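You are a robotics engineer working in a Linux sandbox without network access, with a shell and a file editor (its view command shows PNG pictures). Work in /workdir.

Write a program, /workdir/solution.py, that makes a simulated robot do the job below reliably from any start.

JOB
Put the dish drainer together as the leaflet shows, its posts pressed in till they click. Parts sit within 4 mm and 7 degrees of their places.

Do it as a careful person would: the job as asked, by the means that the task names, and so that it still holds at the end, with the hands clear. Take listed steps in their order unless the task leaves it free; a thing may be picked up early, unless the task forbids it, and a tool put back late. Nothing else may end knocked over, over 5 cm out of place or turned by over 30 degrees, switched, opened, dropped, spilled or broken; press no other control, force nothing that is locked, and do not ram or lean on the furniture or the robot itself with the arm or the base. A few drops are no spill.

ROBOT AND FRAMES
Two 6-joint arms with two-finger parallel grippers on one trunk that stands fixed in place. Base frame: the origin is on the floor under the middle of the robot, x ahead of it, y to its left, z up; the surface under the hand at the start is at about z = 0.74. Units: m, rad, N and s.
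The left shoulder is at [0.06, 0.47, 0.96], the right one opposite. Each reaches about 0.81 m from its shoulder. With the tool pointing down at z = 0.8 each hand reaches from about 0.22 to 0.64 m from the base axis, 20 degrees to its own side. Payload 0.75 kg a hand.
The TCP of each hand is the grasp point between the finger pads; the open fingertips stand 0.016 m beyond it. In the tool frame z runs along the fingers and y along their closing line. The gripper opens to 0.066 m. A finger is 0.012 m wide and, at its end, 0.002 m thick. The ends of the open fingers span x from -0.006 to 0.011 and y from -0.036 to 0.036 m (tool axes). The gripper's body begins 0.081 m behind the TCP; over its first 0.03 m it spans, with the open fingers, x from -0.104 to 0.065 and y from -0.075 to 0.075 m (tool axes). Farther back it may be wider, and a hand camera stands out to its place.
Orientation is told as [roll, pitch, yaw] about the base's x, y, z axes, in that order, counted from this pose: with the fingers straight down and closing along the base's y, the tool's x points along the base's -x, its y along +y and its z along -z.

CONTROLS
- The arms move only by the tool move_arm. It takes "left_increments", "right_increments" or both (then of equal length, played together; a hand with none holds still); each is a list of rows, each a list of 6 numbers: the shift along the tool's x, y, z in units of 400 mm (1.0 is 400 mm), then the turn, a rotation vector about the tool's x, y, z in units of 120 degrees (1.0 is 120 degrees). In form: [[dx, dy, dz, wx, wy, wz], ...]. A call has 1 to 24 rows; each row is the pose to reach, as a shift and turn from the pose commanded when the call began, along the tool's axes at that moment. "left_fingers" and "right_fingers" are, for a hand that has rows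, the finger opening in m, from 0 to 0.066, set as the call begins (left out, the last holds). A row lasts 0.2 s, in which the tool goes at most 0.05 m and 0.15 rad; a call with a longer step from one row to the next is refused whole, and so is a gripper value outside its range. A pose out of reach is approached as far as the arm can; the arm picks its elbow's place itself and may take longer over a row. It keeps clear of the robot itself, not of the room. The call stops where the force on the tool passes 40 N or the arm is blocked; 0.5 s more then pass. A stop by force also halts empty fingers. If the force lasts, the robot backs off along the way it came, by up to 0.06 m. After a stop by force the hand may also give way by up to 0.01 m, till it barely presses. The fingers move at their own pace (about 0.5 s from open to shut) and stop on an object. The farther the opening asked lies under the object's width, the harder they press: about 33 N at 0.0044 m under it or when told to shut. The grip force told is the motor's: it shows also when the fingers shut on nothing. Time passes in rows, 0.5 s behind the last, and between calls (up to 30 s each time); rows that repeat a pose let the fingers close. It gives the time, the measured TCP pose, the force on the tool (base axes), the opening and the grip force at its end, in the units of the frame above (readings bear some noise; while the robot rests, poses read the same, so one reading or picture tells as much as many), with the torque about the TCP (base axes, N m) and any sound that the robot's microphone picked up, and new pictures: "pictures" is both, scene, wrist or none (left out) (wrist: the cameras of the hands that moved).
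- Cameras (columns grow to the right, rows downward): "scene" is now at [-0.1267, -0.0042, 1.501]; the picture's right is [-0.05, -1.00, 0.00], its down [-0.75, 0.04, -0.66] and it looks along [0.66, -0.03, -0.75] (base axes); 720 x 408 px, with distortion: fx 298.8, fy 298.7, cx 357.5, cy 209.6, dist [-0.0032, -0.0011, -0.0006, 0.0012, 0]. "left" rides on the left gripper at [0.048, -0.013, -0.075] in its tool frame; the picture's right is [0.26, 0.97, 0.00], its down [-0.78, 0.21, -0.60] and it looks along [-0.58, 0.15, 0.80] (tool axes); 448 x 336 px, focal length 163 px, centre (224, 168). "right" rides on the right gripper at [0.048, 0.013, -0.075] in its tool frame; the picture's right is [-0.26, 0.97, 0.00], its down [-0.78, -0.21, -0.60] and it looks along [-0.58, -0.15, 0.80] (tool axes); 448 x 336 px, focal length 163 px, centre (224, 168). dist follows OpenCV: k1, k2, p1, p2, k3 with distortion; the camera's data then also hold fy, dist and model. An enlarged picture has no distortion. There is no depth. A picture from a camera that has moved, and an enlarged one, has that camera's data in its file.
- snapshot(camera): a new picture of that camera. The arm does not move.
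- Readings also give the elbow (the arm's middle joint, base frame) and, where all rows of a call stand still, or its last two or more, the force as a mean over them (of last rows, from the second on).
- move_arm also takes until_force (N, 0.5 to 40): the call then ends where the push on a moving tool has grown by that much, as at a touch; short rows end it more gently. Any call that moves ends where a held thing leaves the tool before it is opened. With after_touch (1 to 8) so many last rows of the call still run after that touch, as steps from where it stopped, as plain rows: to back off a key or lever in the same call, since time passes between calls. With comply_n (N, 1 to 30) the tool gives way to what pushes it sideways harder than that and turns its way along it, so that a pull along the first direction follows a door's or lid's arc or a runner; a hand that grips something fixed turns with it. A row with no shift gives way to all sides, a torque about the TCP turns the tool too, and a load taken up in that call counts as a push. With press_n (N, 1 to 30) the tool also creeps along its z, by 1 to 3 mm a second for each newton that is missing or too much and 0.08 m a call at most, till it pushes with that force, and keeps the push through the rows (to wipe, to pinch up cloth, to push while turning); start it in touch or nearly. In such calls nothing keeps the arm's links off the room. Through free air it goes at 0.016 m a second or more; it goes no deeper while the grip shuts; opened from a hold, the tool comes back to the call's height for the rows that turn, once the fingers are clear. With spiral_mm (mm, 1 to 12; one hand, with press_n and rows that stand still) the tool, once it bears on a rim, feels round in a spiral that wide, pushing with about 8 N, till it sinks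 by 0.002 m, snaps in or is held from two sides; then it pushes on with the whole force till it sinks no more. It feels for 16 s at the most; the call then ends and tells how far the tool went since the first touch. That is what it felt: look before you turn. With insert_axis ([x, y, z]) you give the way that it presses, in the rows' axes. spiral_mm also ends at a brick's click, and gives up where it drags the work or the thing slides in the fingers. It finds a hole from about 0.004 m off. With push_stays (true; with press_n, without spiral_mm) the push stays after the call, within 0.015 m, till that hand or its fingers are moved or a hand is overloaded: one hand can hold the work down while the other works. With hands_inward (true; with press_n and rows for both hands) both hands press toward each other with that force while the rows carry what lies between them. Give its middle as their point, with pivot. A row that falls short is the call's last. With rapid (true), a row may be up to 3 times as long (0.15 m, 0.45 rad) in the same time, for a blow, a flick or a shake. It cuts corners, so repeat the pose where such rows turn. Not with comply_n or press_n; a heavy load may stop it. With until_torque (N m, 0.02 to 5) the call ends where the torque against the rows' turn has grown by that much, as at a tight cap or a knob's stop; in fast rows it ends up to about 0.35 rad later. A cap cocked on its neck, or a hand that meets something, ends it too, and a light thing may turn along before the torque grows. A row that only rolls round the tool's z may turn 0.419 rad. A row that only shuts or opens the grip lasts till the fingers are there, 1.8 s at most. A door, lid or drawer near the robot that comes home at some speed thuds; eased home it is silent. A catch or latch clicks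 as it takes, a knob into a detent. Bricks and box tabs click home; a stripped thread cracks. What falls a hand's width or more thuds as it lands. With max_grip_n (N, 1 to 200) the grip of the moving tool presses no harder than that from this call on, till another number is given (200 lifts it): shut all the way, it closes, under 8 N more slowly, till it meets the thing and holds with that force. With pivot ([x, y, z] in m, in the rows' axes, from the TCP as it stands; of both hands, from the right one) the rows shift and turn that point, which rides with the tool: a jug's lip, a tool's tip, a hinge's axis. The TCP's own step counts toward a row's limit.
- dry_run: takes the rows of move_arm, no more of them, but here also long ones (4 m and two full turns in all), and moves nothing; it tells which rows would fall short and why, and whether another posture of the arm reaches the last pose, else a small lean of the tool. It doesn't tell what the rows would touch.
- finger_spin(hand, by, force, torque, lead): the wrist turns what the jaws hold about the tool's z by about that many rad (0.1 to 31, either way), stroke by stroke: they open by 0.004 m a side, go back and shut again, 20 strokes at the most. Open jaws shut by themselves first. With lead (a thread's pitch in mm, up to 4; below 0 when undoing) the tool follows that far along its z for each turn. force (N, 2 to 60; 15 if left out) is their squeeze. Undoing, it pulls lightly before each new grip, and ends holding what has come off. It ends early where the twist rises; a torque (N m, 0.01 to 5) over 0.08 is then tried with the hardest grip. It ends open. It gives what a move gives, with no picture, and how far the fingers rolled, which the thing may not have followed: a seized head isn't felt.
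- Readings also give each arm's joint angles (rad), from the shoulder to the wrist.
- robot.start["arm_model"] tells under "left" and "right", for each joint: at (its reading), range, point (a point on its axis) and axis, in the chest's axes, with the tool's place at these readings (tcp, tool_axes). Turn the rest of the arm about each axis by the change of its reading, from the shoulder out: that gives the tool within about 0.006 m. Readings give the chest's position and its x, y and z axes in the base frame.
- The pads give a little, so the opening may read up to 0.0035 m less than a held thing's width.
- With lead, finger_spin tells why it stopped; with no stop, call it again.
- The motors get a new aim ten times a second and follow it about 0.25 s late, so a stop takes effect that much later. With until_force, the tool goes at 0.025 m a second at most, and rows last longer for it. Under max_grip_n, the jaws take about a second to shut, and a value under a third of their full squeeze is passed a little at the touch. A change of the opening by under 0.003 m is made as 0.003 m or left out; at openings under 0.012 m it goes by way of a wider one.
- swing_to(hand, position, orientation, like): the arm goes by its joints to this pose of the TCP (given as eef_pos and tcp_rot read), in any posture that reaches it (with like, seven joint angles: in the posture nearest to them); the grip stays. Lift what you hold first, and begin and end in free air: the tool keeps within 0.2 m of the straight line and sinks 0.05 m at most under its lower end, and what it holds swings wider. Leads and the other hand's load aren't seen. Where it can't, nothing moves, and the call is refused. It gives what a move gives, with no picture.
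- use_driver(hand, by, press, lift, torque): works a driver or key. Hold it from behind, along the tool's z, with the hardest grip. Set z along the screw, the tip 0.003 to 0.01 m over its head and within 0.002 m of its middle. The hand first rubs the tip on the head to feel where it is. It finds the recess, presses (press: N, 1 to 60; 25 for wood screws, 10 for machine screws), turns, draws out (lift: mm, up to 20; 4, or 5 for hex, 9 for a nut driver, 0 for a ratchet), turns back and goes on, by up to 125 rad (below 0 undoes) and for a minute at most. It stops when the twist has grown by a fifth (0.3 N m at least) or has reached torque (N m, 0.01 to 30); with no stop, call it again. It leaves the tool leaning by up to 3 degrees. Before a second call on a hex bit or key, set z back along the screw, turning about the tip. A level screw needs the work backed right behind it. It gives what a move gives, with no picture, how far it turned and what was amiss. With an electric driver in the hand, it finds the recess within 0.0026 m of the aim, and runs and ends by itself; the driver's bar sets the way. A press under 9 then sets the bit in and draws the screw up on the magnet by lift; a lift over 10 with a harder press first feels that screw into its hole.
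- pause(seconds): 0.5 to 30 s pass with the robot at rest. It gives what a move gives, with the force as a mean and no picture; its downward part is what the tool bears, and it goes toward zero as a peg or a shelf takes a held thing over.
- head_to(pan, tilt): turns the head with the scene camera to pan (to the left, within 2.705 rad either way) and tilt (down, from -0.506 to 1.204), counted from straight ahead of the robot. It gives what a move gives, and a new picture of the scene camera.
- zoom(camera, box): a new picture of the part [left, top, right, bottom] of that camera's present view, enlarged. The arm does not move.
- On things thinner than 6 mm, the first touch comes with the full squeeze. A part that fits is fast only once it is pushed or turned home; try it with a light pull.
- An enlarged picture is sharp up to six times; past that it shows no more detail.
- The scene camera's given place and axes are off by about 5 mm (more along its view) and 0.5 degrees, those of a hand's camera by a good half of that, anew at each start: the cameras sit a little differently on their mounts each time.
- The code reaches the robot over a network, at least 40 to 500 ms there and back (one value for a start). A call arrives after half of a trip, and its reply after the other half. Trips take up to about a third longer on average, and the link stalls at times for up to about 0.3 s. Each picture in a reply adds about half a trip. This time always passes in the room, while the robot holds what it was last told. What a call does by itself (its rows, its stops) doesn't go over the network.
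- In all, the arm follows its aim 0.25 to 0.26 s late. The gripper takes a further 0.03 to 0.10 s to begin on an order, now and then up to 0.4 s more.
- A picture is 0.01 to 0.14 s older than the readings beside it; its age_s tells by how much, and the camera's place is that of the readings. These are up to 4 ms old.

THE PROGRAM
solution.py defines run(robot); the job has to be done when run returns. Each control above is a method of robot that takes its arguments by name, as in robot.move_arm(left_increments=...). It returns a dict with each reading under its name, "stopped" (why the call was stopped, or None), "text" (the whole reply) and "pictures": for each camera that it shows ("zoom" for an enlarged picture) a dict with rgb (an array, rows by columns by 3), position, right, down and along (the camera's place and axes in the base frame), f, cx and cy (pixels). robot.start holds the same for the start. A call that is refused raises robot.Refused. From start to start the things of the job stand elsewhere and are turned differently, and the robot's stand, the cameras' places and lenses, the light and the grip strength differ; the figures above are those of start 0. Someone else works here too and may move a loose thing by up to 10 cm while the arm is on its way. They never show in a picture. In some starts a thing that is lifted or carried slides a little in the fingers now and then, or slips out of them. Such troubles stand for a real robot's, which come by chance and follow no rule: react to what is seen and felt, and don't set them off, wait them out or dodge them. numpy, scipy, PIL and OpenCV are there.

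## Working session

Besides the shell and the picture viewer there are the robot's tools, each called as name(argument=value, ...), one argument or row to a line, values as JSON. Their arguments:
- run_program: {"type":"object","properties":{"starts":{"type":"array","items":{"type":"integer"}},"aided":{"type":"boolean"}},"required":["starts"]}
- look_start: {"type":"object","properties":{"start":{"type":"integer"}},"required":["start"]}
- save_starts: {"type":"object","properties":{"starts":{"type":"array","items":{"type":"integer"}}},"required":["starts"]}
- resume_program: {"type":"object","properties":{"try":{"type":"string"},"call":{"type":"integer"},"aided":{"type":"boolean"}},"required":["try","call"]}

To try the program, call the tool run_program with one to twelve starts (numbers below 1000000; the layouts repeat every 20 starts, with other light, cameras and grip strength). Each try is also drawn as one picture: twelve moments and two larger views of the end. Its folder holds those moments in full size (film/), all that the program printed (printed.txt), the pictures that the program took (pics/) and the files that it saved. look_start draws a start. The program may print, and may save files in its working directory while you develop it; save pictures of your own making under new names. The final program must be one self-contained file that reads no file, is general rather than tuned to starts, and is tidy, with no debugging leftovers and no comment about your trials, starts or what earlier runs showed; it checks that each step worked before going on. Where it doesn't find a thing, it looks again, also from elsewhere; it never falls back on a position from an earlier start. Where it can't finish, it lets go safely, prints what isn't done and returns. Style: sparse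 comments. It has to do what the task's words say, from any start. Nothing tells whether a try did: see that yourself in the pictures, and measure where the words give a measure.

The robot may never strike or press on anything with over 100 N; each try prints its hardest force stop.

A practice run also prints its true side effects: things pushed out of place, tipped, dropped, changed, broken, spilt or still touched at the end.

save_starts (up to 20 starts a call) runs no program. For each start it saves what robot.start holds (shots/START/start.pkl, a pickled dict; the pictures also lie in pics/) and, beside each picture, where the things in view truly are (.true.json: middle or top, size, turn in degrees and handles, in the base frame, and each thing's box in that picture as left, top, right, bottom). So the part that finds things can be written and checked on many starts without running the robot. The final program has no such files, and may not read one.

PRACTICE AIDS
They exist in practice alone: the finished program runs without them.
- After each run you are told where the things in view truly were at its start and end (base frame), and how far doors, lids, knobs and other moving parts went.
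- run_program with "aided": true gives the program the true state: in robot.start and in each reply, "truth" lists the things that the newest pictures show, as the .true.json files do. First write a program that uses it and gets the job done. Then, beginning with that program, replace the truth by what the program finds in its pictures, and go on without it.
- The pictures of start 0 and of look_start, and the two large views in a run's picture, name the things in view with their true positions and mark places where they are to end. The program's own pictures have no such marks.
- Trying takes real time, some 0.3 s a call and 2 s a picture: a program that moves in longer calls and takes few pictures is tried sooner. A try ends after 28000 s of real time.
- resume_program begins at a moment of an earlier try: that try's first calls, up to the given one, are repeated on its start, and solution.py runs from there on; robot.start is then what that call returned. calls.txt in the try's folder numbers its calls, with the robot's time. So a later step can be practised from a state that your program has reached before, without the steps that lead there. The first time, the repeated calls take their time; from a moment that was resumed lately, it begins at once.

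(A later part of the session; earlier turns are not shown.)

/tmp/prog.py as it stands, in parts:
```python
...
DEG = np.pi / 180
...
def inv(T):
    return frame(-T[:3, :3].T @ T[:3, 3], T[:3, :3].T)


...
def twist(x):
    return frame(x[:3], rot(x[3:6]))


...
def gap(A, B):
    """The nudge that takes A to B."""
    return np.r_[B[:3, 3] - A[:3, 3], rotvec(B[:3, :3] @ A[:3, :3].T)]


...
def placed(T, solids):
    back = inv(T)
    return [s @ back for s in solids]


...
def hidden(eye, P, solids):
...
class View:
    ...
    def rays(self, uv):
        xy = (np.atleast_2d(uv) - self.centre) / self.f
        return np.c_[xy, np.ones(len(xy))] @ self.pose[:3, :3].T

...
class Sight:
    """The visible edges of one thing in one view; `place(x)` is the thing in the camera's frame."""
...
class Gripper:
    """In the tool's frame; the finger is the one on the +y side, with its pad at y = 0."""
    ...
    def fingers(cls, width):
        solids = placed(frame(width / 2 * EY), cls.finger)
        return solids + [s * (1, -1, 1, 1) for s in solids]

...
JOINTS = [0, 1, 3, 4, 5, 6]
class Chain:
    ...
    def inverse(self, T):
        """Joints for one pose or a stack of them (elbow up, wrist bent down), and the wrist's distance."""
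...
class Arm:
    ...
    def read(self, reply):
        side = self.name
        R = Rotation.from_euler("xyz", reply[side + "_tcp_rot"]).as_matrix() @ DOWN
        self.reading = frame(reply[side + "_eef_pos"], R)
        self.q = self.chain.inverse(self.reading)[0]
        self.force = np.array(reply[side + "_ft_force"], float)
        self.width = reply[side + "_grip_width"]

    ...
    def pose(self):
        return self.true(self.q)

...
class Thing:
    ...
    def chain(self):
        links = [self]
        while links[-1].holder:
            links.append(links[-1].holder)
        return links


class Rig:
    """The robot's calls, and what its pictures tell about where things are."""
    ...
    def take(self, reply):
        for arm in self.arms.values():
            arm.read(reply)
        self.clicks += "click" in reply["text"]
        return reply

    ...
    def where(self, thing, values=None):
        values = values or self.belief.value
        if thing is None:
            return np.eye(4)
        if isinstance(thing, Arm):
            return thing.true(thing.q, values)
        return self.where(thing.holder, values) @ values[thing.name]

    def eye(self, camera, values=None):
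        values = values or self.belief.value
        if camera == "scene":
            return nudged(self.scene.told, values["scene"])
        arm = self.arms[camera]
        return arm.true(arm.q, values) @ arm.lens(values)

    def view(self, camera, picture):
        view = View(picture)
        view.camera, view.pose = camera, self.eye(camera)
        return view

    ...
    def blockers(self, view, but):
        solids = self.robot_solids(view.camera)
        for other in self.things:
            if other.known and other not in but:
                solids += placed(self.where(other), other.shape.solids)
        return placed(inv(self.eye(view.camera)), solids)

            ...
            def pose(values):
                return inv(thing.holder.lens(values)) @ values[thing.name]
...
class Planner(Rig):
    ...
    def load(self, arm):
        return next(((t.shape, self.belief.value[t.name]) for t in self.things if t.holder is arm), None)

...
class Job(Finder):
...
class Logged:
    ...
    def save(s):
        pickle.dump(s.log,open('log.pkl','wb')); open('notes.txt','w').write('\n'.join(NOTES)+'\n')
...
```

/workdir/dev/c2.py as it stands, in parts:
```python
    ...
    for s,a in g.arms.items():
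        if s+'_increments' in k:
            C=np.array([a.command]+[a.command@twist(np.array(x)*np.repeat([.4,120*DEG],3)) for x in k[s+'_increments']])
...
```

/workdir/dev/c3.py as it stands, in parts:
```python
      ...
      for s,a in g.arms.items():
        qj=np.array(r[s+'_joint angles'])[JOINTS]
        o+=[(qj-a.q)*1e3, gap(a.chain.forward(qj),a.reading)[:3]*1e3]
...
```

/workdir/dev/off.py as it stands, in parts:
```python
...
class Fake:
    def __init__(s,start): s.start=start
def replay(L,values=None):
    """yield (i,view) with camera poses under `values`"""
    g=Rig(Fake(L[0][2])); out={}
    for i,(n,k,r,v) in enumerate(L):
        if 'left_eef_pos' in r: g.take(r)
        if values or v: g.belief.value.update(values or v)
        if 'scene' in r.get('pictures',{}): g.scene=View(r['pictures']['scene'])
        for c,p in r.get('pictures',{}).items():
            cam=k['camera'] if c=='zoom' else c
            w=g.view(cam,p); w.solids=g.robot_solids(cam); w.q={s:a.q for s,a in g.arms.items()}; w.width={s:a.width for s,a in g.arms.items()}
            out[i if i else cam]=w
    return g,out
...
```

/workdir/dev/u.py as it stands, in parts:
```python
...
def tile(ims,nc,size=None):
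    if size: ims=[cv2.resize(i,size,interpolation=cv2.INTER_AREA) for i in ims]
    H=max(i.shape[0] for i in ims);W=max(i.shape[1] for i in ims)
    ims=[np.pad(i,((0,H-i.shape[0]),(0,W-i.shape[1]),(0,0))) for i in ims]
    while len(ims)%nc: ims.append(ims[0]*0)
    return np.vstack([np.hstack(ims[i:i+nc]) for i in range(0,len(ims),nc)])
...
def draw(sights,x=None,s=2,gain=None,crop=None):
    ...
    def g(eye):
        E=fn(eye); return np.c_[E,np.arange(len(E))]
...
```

```bash
cd /workdir/dev; cat > c4.py <<'EOF'
from off import *
np.set_printoptions(precision=1,suppress=True,linewidth=220,formatter={'float':lambda v:'%5.1f'%v})
L=load(sys.argv[1]); g=Rig(Fake(L[0][2])); lo,hi=int(sys.argv[2]),int(sys.argv[3]); s=sys.argv[4] if len(sys.argv)>4 else 'left'
a=g.arms[s]; ref=None
for i,(n,k,r,v) in enumerate(L):
    if 'left_eef_pos' in r: g.take(r)
    else: continue
    if s+'_increments' in k:
        a.command=a.command@twist(np.array(k[s+'_increments'][-1])*np.repeat([.4,120*DEG],3)) if not r['stopped'] else a.reading
    qj=np.array(r[s+'_joint angles'])[JOINTS]
    if lo<=i<=hi:
        if ref is None: ref=(a.reading,qj,a.command)
        print('%3d'%i,n[0],'n%2d'%len(k.get(s+'_increments',[])),'c',gap(ref[2],a.command)[:3]*1e3,'p',gap(ref[0],a.reading)[:3]*1e3,'q',(qj-ref[1])*1e3,'lead',(a.chain.inverse(a.command)[0]-qj)*1e3,'F',a.force)
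EOF
python c4.py 011 2 78
```

```text
  2 m n 8 c [  0.0   0.0   0.0] p [  0.0   0.0   0.0] q [  0.0   0.0   0.0   0.0   0.0   0.0] lead [  0.4  14.2 -14.1  -0.6  -5.9  -0.1] F [ -2.8   3.9   0.0]
  3 m n 4 c [  0.0   0.0   0.0] p [  0.1  -0.3   0.1] q [  0.0   0.0  -1.0   0.0  -2.0   2.0] lead [  0.4  14.2 -13.1  -0.6  -3.9  -2.1] F [ -3.3   4.2   0.4]
  4 m n 4 c [  0.0   0.0   0.0] p [  0.3  -0.7   0.3] q [  0.0   0.0  -1.0   0.0  -2.0   2.0] lead [  0.4  14.2 -13.1  -0.6  -3.9  -2.1] F [ -2.0   5.4   0.0]
  5 m n 4 c [  0.0   0.0   0.0] p [  0.4  -1.0   0.4] q [  2.0   0.0  -3.0   0.0  -2.0   2.0] lead [ -1.6  14.2 -11.1  -0.6  -3.9  -2.1] F [ -1.8   3.4  -0.4]
  6 m n 4 c [  0.0   0.0   0.0] p [  0.5  -1.2   0.4] q [  2.0   1.0  -3.0   0.0  -2.0   2.0] lead [ -1.6  13.2 -11.1  -0.6  -3.9  -2.1] F [ -2.3   2.9   0.5]
  7 m n 4 c [  0.0   0.0   0.0] p [  0.6  -1.6   0.5] q [  2.0   1.0  -5.0   0.0  -2.0   2.0] lead [ -1.6  13.2  -9.1  -0.6  -3.9  -2.1] F [ -0.9   3.4  -0.8]
  8 m n 4 c [  0.0   0.0   0.0] p [  0.7  -1.7   0.5] q [  2.0   1.0  -5.0   0.0  -2.0   2.0] lead [ -1.6  13.2  -9.1  -0.6  -3.9  -2.1] F [ -1.8   3.5   0.6]
  9 m n 4 c [  0.0   0.0   0.0] p [  0.7  -1.9   0.5] q [  2.0   1.0  -5.0   0.0  -2.0   2.0] lead [ -1.6  13.2  -9.1  -0.6  -3.9  -2.1] F [ -1.4   2.2   1.0]
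 10 m n 4 c [  0.0   0.0   0.0] p [  0.8  -2.1   0.4] q [  2.0   1.0  -6.0   0.0  -4.0   2.0] lead [ -1.6  13.2  -8.1  -0.6  -1.9  -2.1] F [ -1.2   2.0   0.6]
 11 m n 4 c [  0.0   0.0   0.0] p [  0.9  -2.3   0.3] q [  2.0   3.0  -6.0   0.0  -4.0   2.0] lead [ -1.6  11.2  -8.1  -0.6  -1.9  -2.1] F [ -0.4   1.7  -0.3]
 12 m n 4 c [  0.0   0.0   0.0] p [  0.9  -2.4   0.2] q [  2.0   3.0  -6.0   0.0  -4.0   2.0] lead [ -1.6  11.2  -8.1  -0.6  -1.9  -2.1] F [ -1.6   2.4   0.0]
 13 m n 1 c [  0.0   0.0   0.0] p [  0.9  -2.4   0.2] q [  2.0   3.0  -6.0   0.0  -4.0   2.0] lead [ -1.6  11.2  -8.1  -0.6  -1.9  -2.1] F [ -2.3   1.2   0.2]
 14 m n 1 c [  0.0   0.0   0.0] p [  0.9  -2.5   0.1] q [  2.0   3.0  -6.0   0.0  -4.0   2.0] lead [ -1.6  11.2  -8.1  -0.6  -1.9  -2.1] F [ -2.1   1.2   0.5]
 15 m n 1 c [  0.0   0.0   0.0] p [  0.9  -2.5   0.1] q [  2.0   3.0  -6.0   0.0  -4.0   2.0] lead [ -1.6  11.2  -8.1  -0.6  -1.9  -2.1] F [ -0.3   1.9   0.1]
 16 m n 1 c [  0.0   0.0   0.0] p [  1.0  -2.6   0.0] q [  2.0   3.0  -6.0   0.0  -4.0   2.0] lead [ -1.6  11.2  -8.1  -0.6  -1.9  -2.1] F [ -1.6   0.9   1.0]
 17 m n 1 c [  0.0   0.0   0.0] p [  1.0  -2.6   0.0] q [  2.0   3.0  -6.0   0.0  -4.0   2.0] lead [ -1.6  11.2  -8.1  -0.6  -1.9  -2.1] F [ -0.5   1.8   0.6]
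 18 m n 1 c [  0.0   0.0   0.0] p [  1.0  -2.7  -0.1] q [  2.0   5.0  -6.0   0.0  -4.0   2.0] lead [ -1.6   9.2  -8.1  -0.6  -1.9  -2.1] F [ -1.1   2.6   0.0]
 19 m n 1 c [  0.0   0.0   0.0] p [  1.0  -2.7  -0.2] q [  2.0   5.0  -6.0   0.0  -4.0   2.0] lead [ -1.6   9.2  -8.1  -0.6  -1.9  -2.1] F [ -0.2   0.4   0.3]
 20 m n 1 c [  0.0   0.0   0.0] p [  1.0  -2.7  -0.2] q [  2.0   5.0  -8.0   0.0  -4.0   2.0] lead [ -1.6   9.2  -6.1  -0.6  -1.9  -2.1] F [ -1.3   1.6  -0.3]
 21 m n24 c [  0.0   0.0   0.0] p [  1.3  -2.7  -0.5] q [  2.0   5.0  -8.0   0.0  -4.0   2.0] lead [ -1.6   9.2  -6.1  -0.6  -1.9  -2.1] F [ -1.2   1.5   1.1]
 22 m n24 c [  0.0   0.0   0.0] p [  1.4  -2.7  -0.9] q [  2.0   7.0  -8.0   0.0  -4.0   2.0] lead [ -1.6   7.2  -6.1  -0.6  -1.9  -2.1] F [ -1.2   1.2  -0.1]
 23 m n24 c [  0.0   0.0   0.0] p [  1.3  -3.1  -1.3] q [  2.0   7.0  -8.0  -1.0  -4.0   2.0] lead [ -1.6   7.2  -6.1   0.4  -1.9  -2.1] F [ -2.0   1.1  -0.3]
 24 m n24 c [  0.0   0.0   0.0] p [  1.3  -3.1  -1.7] q [  2.0   8.0  -8.0  -1.0  -4.0   2.0] lead [ -1.6   6.2  -6.1   0.4  -1.9  -2.1] F [ -0.2   2.0   0.5]
 25 m n24 c [  0.0   0.0   0.0] p [  1.4  -3.0  -2.1] q [  2.0   8.0  -8.0  -1.0  -6.0   2.0] lead [ -1.6   6.2  -6.1   0.4   0.1  -2.1] F [ -0.7   1.0  -0.3]
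 26 p n 0 c [  0.0   0.0   0.0] p [  1.4  -3.0  -2.4] q [  2.0   8.0  -8.0  -1.0  -6.0   2.0] lead [ -1.6   6.2  -6.1   0.4   0.1  -2.1] F [ -0.5   0.9   0.8]
 27 p n 0 c [  0.0   0.0   0.0] p [  1.2  -2.8  -2.3] q [  2.0  10.0  -8.0  -1.0  -6.0   2.0] lead [ -1.6   4.2  -6.1   0.4   0.1  -2.1] F [ -0.5   0.2   0.6]
 28 p n 0 c [  0.0   0.0   0.0] p [  1.2  -2.8  -2.5] q [  2.0  10.0  -8.0  -1.0  -6.0   2.0] lead [ -1.6   4.2  -6.1   0.4   0.1  -2.1] F [  0.4   0.6   0.8]
 29 m n 2 c [ -0.0  -0.0  -1.0] p [  1.2  -2.9  -2.5] q [  2.0  10.0  -8.0  -1.0  -6.0   2.0] lead [ -1.6   5.1  -4.2   0.1  -2.6  -1.3] F [ -2.5   3.1  -0.5]
 30 m n 2 c [ -0.0  -0.0  -2.0] p [  1.4  -3.0  -2.4] q [  2.0  10.0 -10.0  -1.0  -6.0   2.0] lead [ -1.6   6.0  -0.3  -0.3  -5.3  -0.5] F [ -1.4   2.7   0.4]
 31 m n 2 c [ -0.0  -0.0  -3.0] p [  1.6  -3.3  -2.4] q [  2.0  10.0 -10.0  -1.0  -7.0   2.0] lead [ -1.6   6.9   1.6  -0.6  -7.1   0.3] F [  0.0   0.8   1.9]
 32 m n 2 c [ -0.0  -0.0  -4.0] p [  1.9  -3.7  -2.7] q [  2.0  10.0  -8.0  -1.0  -9.0   2.0] lead [ -1.6   7.9   1.5  -0.9  -7.8   1.1] F [ -0.6  -0.1   0.2]
 33 m n 2 c [ -0.0  -0.0  -5.0] p [  2.1  -4.2  -3.1] q [  2.0  12.0  -8.0  -1.0 -13.0   2.0] lead [ -1.6   6.8   3.4  -1.2  -6.5   1.9] F [  0.1  -2.0   1.9]
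 34 m n 2 c [ -0.0  -0.0  -6.0] p [  1.9  -3.5  -4.6] q [  2.0  12.0  -3.0  -1.0 -18.0   2.0] lead [ -1.6   7.7   0.3  -1.6  -4.2   2.7] F [  1.0  -1.7   1.3]
 35 m n 2 c [ -0.0  -0.0  -7.0] p [  2.1  -3.3  -4.9] q [  2.0  12.0  -3.0  -1.0 -18.0   4.0] lead [ -1.6   8.7   2.1  -1.9  -6.9   1.6] F [ -0.5  -0.7   1.2]
 36 m n 2 c [ -0.0  -0.0  -8.0] p [  2.4  -3.7  -5.1] q [  0.0  12.0  -1.0  -1.0 -21.0   4.0] lead [  0.4   9.6   1.9  -2.2  -6.6   2.4] F [ -0.5   0.3   1.9]
 37 m n 2 c [ -0.0  -0.0  -9.0] p [  2.5  -4.0  -7.2] q [  0.0  15.0  -1.0  -1.0 -23.0   6.0] lead [  0.4   7.6   3.8  -2.6  -7.2   1.2] F [ -0.3   0.1   1.6]
 38 m n 2 c [ -0.0  -0.0 -10.0] p [  2.4  -4.1  -8.0] q [  0.0  17.0  -1.0  -1.0 -25.0   6.0] lead [  0.4   6.6   5.6  -2.9  -7.9   2.0] F [ -0.5   1.0   0.9]
 39 m n 2 c [ -0.0  -0.0 -11.0] p [  2.7  -4.5  -8.2] q [  0.0  17.0  -1.0  -1.0 -28.0   7.0] lead [  0.4   7.5   7.4  -3.3  -7.6   1.8] F [  1.0  -1.2   1.8]
 40 m n 2 c [ -0.0  -0.0 -12.0] p [  2.7  -4.4  -9.6] q [  0.0  17.0   4.0  -1.0 -34.0   7.0] lead [  0.4   8.5   4.1  -3.6  -4.3   2.6] F [  0.3  -1.8   2.6]
 41 m n 2 c [ -0.0  -0.0 -13.0] p [  2.8  -4.7 -10.4] q [  0.0  19.0   4.0  -3.0 -35.0   7.0] lead [  0.4   7.5   5.9  -2.0  -5.9   3.4] F [ -0.1  -0.4   2.2]
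 42 m n 2 c [ -0.0  -0.0 -14.0] p [  2.8  -4.6 -10.7] q [  0.0  19.0   4.0  -3.0 -35.0   9.0] lead [  0.4   8.5   7.7  -2.3  -8.6   2.2] F [  0.2   0.0   0.9]
 43 m n 2 c [ -0.0  -0.0 -15.0] p [  3.0  -4.6 -11.3] q [  0.0  21.0   4.0  -3.0 -37.0   9.0] lead [  0.4   7.6   9.4  -2.7  -9.3   3.0] F [  1.0  -0.4   0.8]
 44 m n 2 c [ -0.0  -0.0 -16.0] p [  2.6  -3.6 -13.7] q [  0.0  21.0  11.0  -3.0 -42.0  11.0] lead [  0.4   8.6   4.1  -3.0  -6.9   1.9] F [ -1.4   0.2   1.4]
 45 m n 2 c [ -0.0  -0.0 -17.0] p [  2.6  -4.1 -14.3] q [  0.0  21.0  13.0  -5.0 -46.0  13.0] lead [  0.4   9.6   3.8  -1.4  -5.6   0.7] F [  1.0  -0.6   1.7]
 46 m n 2 c [ -0.0  -0.0 -18.0] p [  2.8  -4.2 -15.6] q [  0.0  24.0  14.0  -5.0 -49.0  13.0] lead [  0.4   7.7   4.5  -1.7  -5.2   1.5] F [  0.2   0.1   0.6]
 47 m n 2 c [ -0.0  -0.0 -19.0] p [  3.2  -4.2 -16.6] q [  0.0  24.0  16.0  -5.0 -53.0  14.0] lead [  0.4   8.7   4.2  -2.1  -3.8   1.3] F [  0.5  -1.2   2.2]
 48 m n 2 c [ -0.0  -0.0 -20.0] p [  2.9  -4.1 -18.3] q [  0.0  26.0  18.0  -5.0 -54.0  14.0] lead [  0.4   7.8   3.9  -2.5  -5.5   2.1] F [ -0.4   1.2   1.6]
 49 m n 2 c [ -0.0  -0.0 -21.0] p [  2.8  -4.0 -19.3] q [  0.0  29.0  18.0  -5.0 -54.0  14.0] lead [  0.4   5.8   5.6  -2.8  -8.1   2.9] F [ -0.5   1.6   0.2]
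 50 m n 2 c [ -0.0  -0.0 -22.0] p [  3.0  -4.5 -19.8] q [  0.0  29.0  20.0  -5.0 -60.0  14.0] lead [  0.4   6.9   5.2  -3.2  -4.7   3.8] F [  0.8  -1.0   2.6]
 51 m n 2 c [ -0.0  -0.0 -23.0] p [  3.1  -4.2 -21.1] q [  0.0  31.0  20.0  -5.0 -60.0  14.0] lead [  0.4   6.0   6.8  -3.6  -7.3   4.6] F [ -1.3   1.3   0.6]
 52 m n 2 c [ -0.0  -0.0 -24.0] p [  3.5  -4.8 -22.2] q [  0.0  35.0  20.0  -7.0 -63.0  16.0] lead [  0.4   3.1   8.5  -1.9  -6.9   3.4] F [ -0.1   0.4   1.0]
 53 m n 2 c [ -0.0  -0.0 -23.0] p [  3.5  -4.7 -22.5] q [  0.0  35.0  20.0  -7.0 -65.0  18.0] lead [  0.4   2.0   6.8  -1.6  -2.3   0.6] F [  0.4  -0.5   1.1]
 54 m n 2 c [ -0.0  -0.0 -22.0] p [  3.3  -4.6 -22.8] q [  0.0  35.0  21.0  -7.0 -65.0  18.0] lead [  0.4   0.9   4.2  -1.2   0.3  -0.2] F [  0.8   0.3   1.2]
 55 m n 2 c [ -0.0  -0.0 -21.0] p [  3.3  -4.6 -22.9] q [  0.0  35.0  21.0  -7.0 -65.0  18.0] lead [  0.4  -0.2   2.6  -0.8   2.9  -1.1] F [ -1.4   0.6   0.4]
 56 m n 2 c [ -0.0  -0.0 -20.0] p [  3.2  -3.8 -23.1] q [  0.0  35.0  20.0  -7.0 -60.0  18.0] lead [  0.4  -1.2   1.9  -0.5   0.5  -1.9] F [ -3.1   4.4  -0.2]
 57 m n 2 c [ -0.0  -0.0 -19.0] p [  3.2  -3.7 -23.0] q [  0.0  35.0  20.0  -7.0 -58.0  18.0] lead [  0.4  -2.3   0.2  -0.1   1.2  -2.7] F [ -2.6   2.8  -0.3]
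 58 m n 2 c [ -0.0  -0.0 -18.0] p [  3.2  -3.7 -22.9] q [  0.0  35.0  20.0  -7.0 -58.0  18.0] lead [  0.4  -3.3  -1.5   0.3   3.8  -3.5] F [ -0.8   2.5   0.0]
 59 m n 2 c [ -0.0  -0.0 -17.0] p [  3.0  -3.3 -23.0] q [  0.0  35.0  18.0  -7.0 -56.0  16.0] lead [  0.4  -4.4  -1.2   0.6   4.4  -2.3] F [  0.2   0.0  -1.1]
 60 m n 2 c [ -0.0  -0.0 -16.0] p [  2.5  -2.4 -23.0] q [  0.0  35.0  18.0  -7.0 -49.0  16.0] lead [  0.4  -5.4  -2.9   1.0   0.1  -3.1] F [ -1.4   0.6  -0.6]
 61 m n 2 c [ -0.0  -0.0 -15.0] p [  2.3  -2.1 -22.9] q [  0.0  35.0  18.0  -7.0 -46.0  14.0] lead [  0.4  -6.4  -4.6   1.3  -0.3  -2.0] F [ -1.3   2.5  -1.1]
 62 m n 2 c [ -0.0  -0.0 -14.0] p [  2.5  -2.4 -22.3] q [  0.0  35.0  16.0  -7.0 -44.0  14.0] lead [  0.4  -7.5  -4.3   1.7   0.4  -2.8] F [ -2.3   3.4  -1.6]
 63 m n 2 c [ -0.0  -0.0 -13.0] p [  2.4  -2.6 -21.1] q [  0.0  35.0  11.0  -7.0 -41.0  14.0] lead [  0.4  -8.5  -1.1   2.0   0.1  -3.6] F [ -2.2   3.2  -1.2]
 64 m n 2 c [ -0.0  -0.0 -12.0] p [  2.3  -2.6 -20.9] q [  0.0  35.0  11.0  -5.0 -39.0  13.0] lead [  0.4  -9.5  -2.9   0.4   0.7  -3.4] F [ -0.5   1.7  -1.3]
 65 m n 2 c [ -0.0  -0.0 -11.0] p [  2.4  -2.9 -19.3] q [  0.0  35.0   6.0  -5.0 -34.0  13.0] lead [  0.4 -10.5   0.4   0.7  -1.6  -4.2] F [ -1.4   3.1  -1.2]
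 66 m n 2 c [ -0.0  -0.0 -10.0] p [  2.4  -2.9 -19.1] q [  0.0  35.0   6.0  -5.0 -32.0  13.0] lead [  0.4 -11.4  -1.4   1.1  -0.9  -5.0] F [ -0.7   2.1  -0.8]
 67 m n 2 c [ -0.0  -0.0  -9.0] p [  2.2  -2.5 -19.2] q [  0.0  35.0   4.0  -5.0 -28.0  11.0] lead [  0.4 -12.4  -1.2   1.4  -2.2  -3.8] F [ -1.6   2.9  -2.0]
 68 m n 2 c [ -0.0  -0.0  -8.0] p [  2.1  -2.6 -19.0] q [  0.0  35.0   4.0  -5.0 -28.0   9.0] lead [  0.4 -13.4  -3.1   1.8   0.4  -2.6] F [  0.0   1.6  -1.0]
 69 m n 2 c [ -0.0  -0.0  -7.0] p [  1.8  -2.2 -18.8] q [  0.0  35.0   2.0  -3.0 -25.0   9.0] lead [  0.4 -14.3  -2.9   0.1   0.1  -3.4] F [ -1.7   0.0  -2.2]
 70 m n 2 c [ -0.0  -0.0  -6.0] p [  1.8  -2.3 -18.2] q [  0.0  35.0   2.0  -3.0 -23.0   9.0] lead [  0.4 -15.3  -4.7   0.4   0.8  -4.3] F [ -1.4   0.9  -2.7]
 71 m n 2 c [ -0.0  -0.0  -5.0] p [  2.5  -3.0 -16.2] q [  0.0  35.0  -5.0  -3.0 -18.0   6.0] lead [  0.4 -16.2   0.4   0.8  -1.5  -2.1] F [ -1.3   2.1  -1.5]
 72 m n 2 c [ -0.0  -0.0  -4.0] p [  2.4  -3.2 -14.7] q [  0.0  35.0 -10.0  -3.0 -13.0   6.0] lead [  0.4 -17.1   3.5   1.1  -3.8  -2.9] F [ -0.9   2.2  -1.6]
 73 m n 2 c [ -0.0  -0.0  -3.0] p [  2.5  -3.4 -14.4] q [  0.0  35.0 -10.0  -3.0 -13.0   6.0] lead [  0.4 -18.1   1.6   1.4  -1.1  -3.7] F [ -0.6   1.1  -1.0]
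 74 m n 2 c [ -0.0  -0.0  -2.0] p [  2.3  -3.1 -14.2] q [  0.0  35.0 -12.0  -3.0 -11.0   6.0] lead [  0.4 -19.0   1.7   1.7  -0.3  -4.5] F [  0.5   0.2  -1.5]
 75 m n 2 c [ -0.0  -0.0  -1.0] p [  2.5  -3.3 -12.9] q [  2.0  35.0 -15.0  -1.0  -6.0   4.0] lead [ -1.6 -19.9   2.8   0.1  -2.6  -3.3] F [ -1.4   1.6  -1.6]
 76 m n 2 c [  0.0   0.0   0.0] p [  2.6  -3.4 -12.6] q [  2.0  33.0 -15.0  -1.0  -6.0   4.0] lead [ -1.6 -18.8   0.9   0.4   0.1  -4.1] F [  0.6  -1.5  -1.6]
 77 m n 2 c [  0.0   1.0   0.0] p [  2.5  -3.5 -12.4] q [  2.0  33.0 -15.0  -1.0  -6.0   2.0] lead [ -2.7 -21.7   5.8   0.4  -2.1  -2.7] F [  0.0  -0.1  -1.4]
 78 m n 2 c [  0.0   2.0   0.0] p [  2.7  -3.4 -12.1] q [  0.0  33.0 -15.0  -1.0  -6.0   2.0] lead [ -1.9 -24.6  10.7   0.3  -4.3  -3.4] F [  1.5  -3.3  -1.4]
```

```bash
cd /workdir/dev; python - <<'EOF'
s=open('off.py').read()
a=s.index('def replay'); b=s.index('def gba')
s=s[:a]+'''def replay(L,upto=None,job=None):
    """job with the logged belief at each call; views by call index"""
    g=job or Job(Fake(L[0][2])); out={}; by={t.name:t for t in g.things}; by.update(g.arms)
    for i,(n,k,r,v) in enumerate(L):
        if upto is not None and i>upto: break
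        if 'left_eef_pos' in r: g.take(r)
        if v:
            g.belief.value.update(v[0])
            for name,(h,kn) in v[1].items(): by[name].holder=by.get(h); by[name].known=kn
        if 'scene' in r.get('pictures',{}): g.scene=View(r['pictures']['scene'])
        for c,p in r.get('pictures',{}).items():
            out[i if i else c]=g.view(k['camera'] if c=='zoom' else c,p)
    return g,out
def overlay(g,view,things,s=2):
    view.pose=g.eye(view.camera); S=[]
    for t in things:
        T=inv(view.pose)@g.where(t); S.append(Sight(view,t.shape.visible,lambda x,T=T:T,g.blockers(view,[t])))
    return draw(S,np.zeros(1),s)
def bright(v,s=1):
    im=v.rgb.astype(float); im=255*(im/np.percentile(im,99.5)).clip(0,1)**0.65
    return cv2.resize(im.astype(np.uint8),None,fx=s,fy=s,interpolation=cv2.INTER_CUBIC)
'''+s[b:]
open('off.py','w').write(s)
EOF
cat > v1.py <<'EOF'
# v1.py run after_call thing[,thing] view_index...
from off import *
L=load(sys.argv[1]); g,V=replay(L,int(sys.argv[2])); names=sys.argv[3].split(',')
ts=[t for t in g.things if t.name in names]
ims=[overlay(g,V[int(i)],ts,1) for i in sys.argv[4:]]
print([i.shape for i in ims]); save('v',tile(ims,2))
EOF
python v1.py 010 115 "base,hoop 3" 113 114
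```

```text
[(336, 448, 3), (411, 720, 3)]
```

View /workdir/pics/v.png

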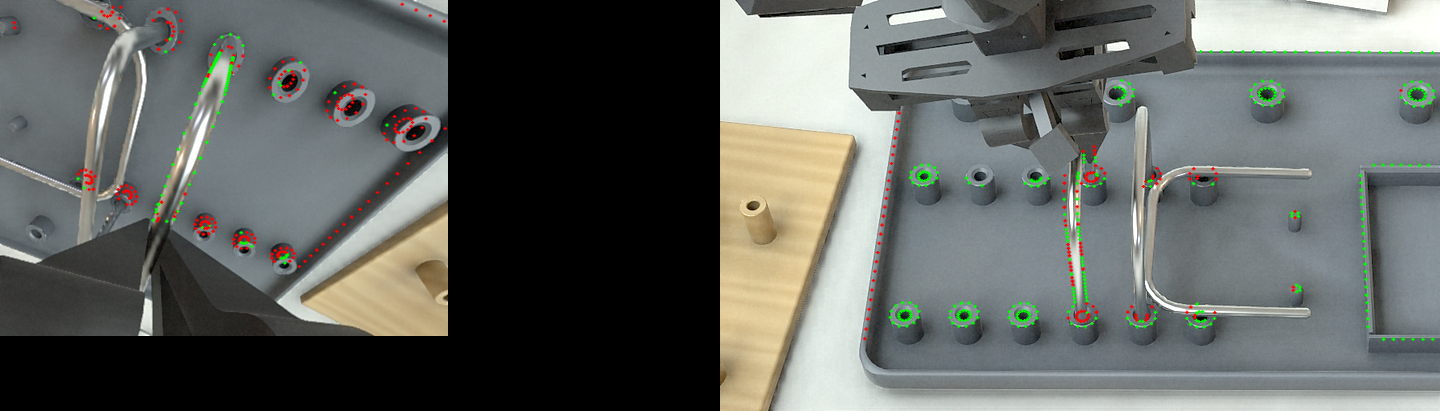

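```bash
cd /workdir/dev; cat > v1.py <<'EOF'
# v1.py run thing[,thing] view_index...   (belief as at the first move after the view)
from off import *
L=load(sys.argv[1]); names=sys.argv[2].split(','); ims=[]
for a in sys.argv[3:]:
    i=int(a.split(':')[0]); g,V=replay(L,i)
    j=next((k for k in range(i+1,len(L)) if L[k][0]!='zoom'),len(L)-1); g.belief.value.update(L[j][3][0])
    by={t.name:t for t in g.things}; by.update(g.arms)
    for name,(h,kn) in L[j][3][1].items(): by[name].holder=by.get(h); by[name].known=kn
    ts=[t for t in g.things if t.name in names]
    if ':' in a:
        x,y,w=map(int,a.split(':')[1:]); s=max(1,600//w); im=overlay(g,V[i],ts,s)[y*s:(y+w*2//3)*s,x*s:(x+w)*s]
    else: im=overlay(g,V[i],ts,1)
    ims.append(im)
save('v',tile(ims,2))
EOF
python v1.py 010 "base,hoop 3" 113:130:0:200 114:300:130:150 114:300:250:150 113:130:180:200
```

```text
(no output)
```

View /workdir/pics/v.png

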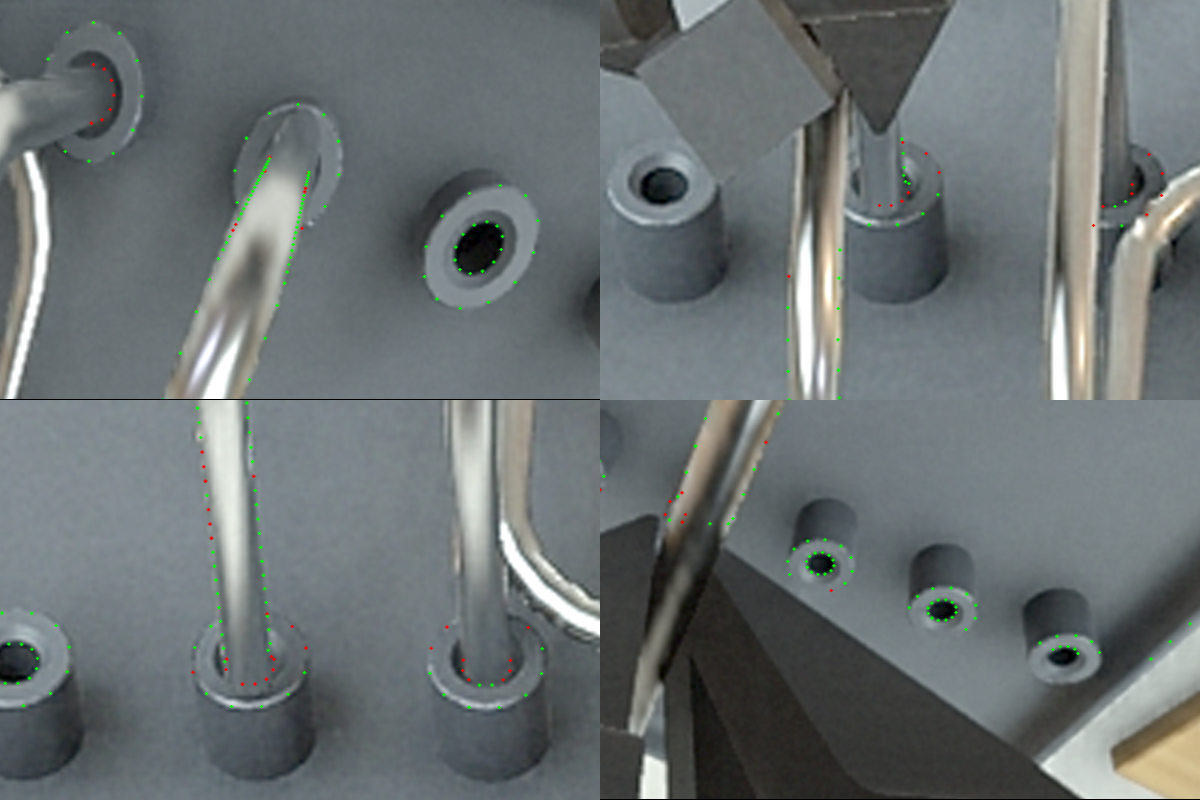

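```bash
cd /workdir/dev; python v1.py 010 "base,hoop 3" 106:0:0:448 113:50:150:150 107:200:100:300 122:50:150:150 2>&1 | tail -3; python v1.py 010 "base,hoop 3" 107:0:0:448 113:50:150:150 108:200:100:300 122:50:150:150 2>&1 | tail -3
```

```text
    x,y,w=map(int,a.split(':')[1:]); s=max(1,600//w); im=overlay(g,V[i],ts,s)[y*s:(y+w*2//3)*s,x*s:(x+w)*s]
                                                                   ~^^^
KeyError: 106
```

View /workdir/pics/v.png

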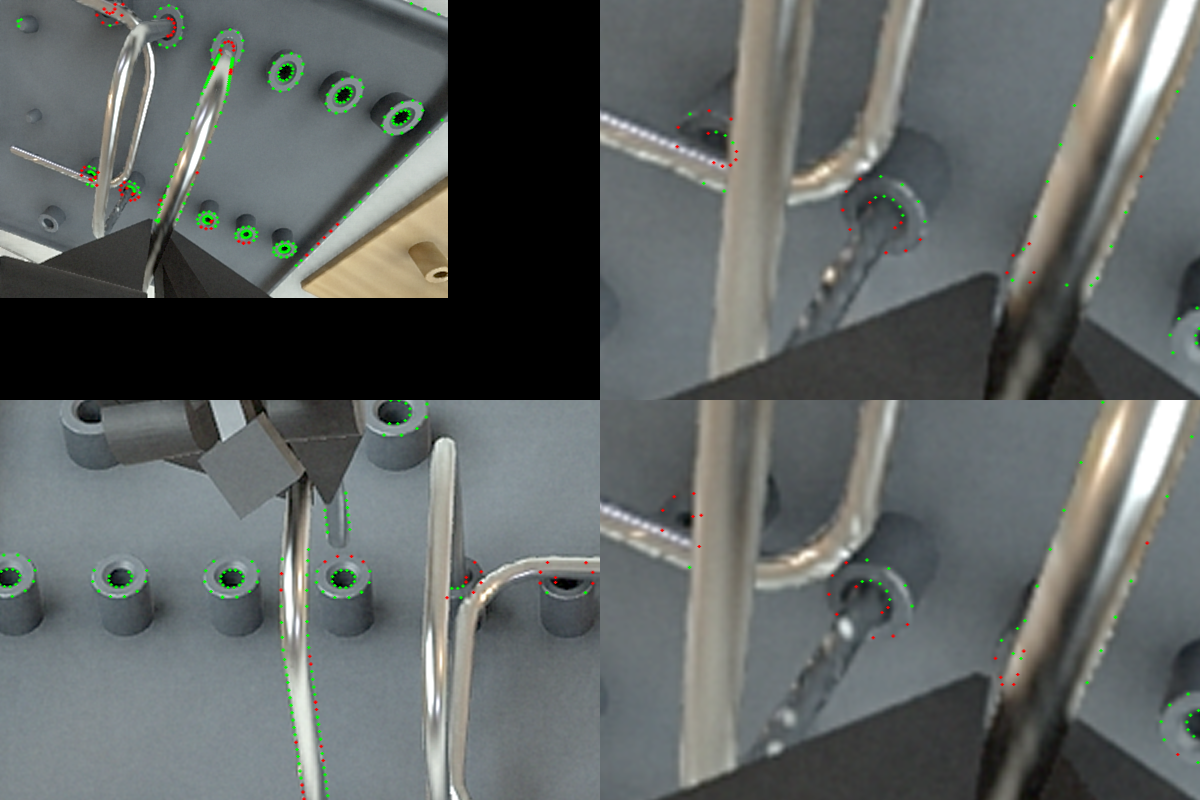

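```bash
cd /workdir/dev; cat > v2.py <<'EOF'
from off import *
L=load(sys.argv[1]); ims=[]
for i in map(int,sys.argv[2:]):
    g,V=replay(L,i); v=V[i]; v.pose=g.eye(v.camera); a=g.arms.get(v.camera,g.arms['left'])
    uv=np.mgrid[0:v.h,0:v.w][::-1].reshape(2,-1).T.astype(float)
    P=v.pose[:3,3]+v.rays(uv)*(0.2 if v.camera!='scene' else 1.0)
    m=hidden(v.pose[:3,3],P,placed(a.pose,Gripper.fingers(a.width)+(Gripper.body if v.camera=='scene' else []))).reshape(v.h,v.w).astype(np.uint8)
    im=bright(v); cs,_=cv2.findContours(m,cv2.RETR_LIST,cv2.CHAIN_APPROX_NONE); cv2.drawContours(im,cs,-1,(255,0,0),1); ims.append(im)
save('v',tile(ims,2))
EOF
python v2.py 010 113 114 97 20
```

```text
(no output)
```

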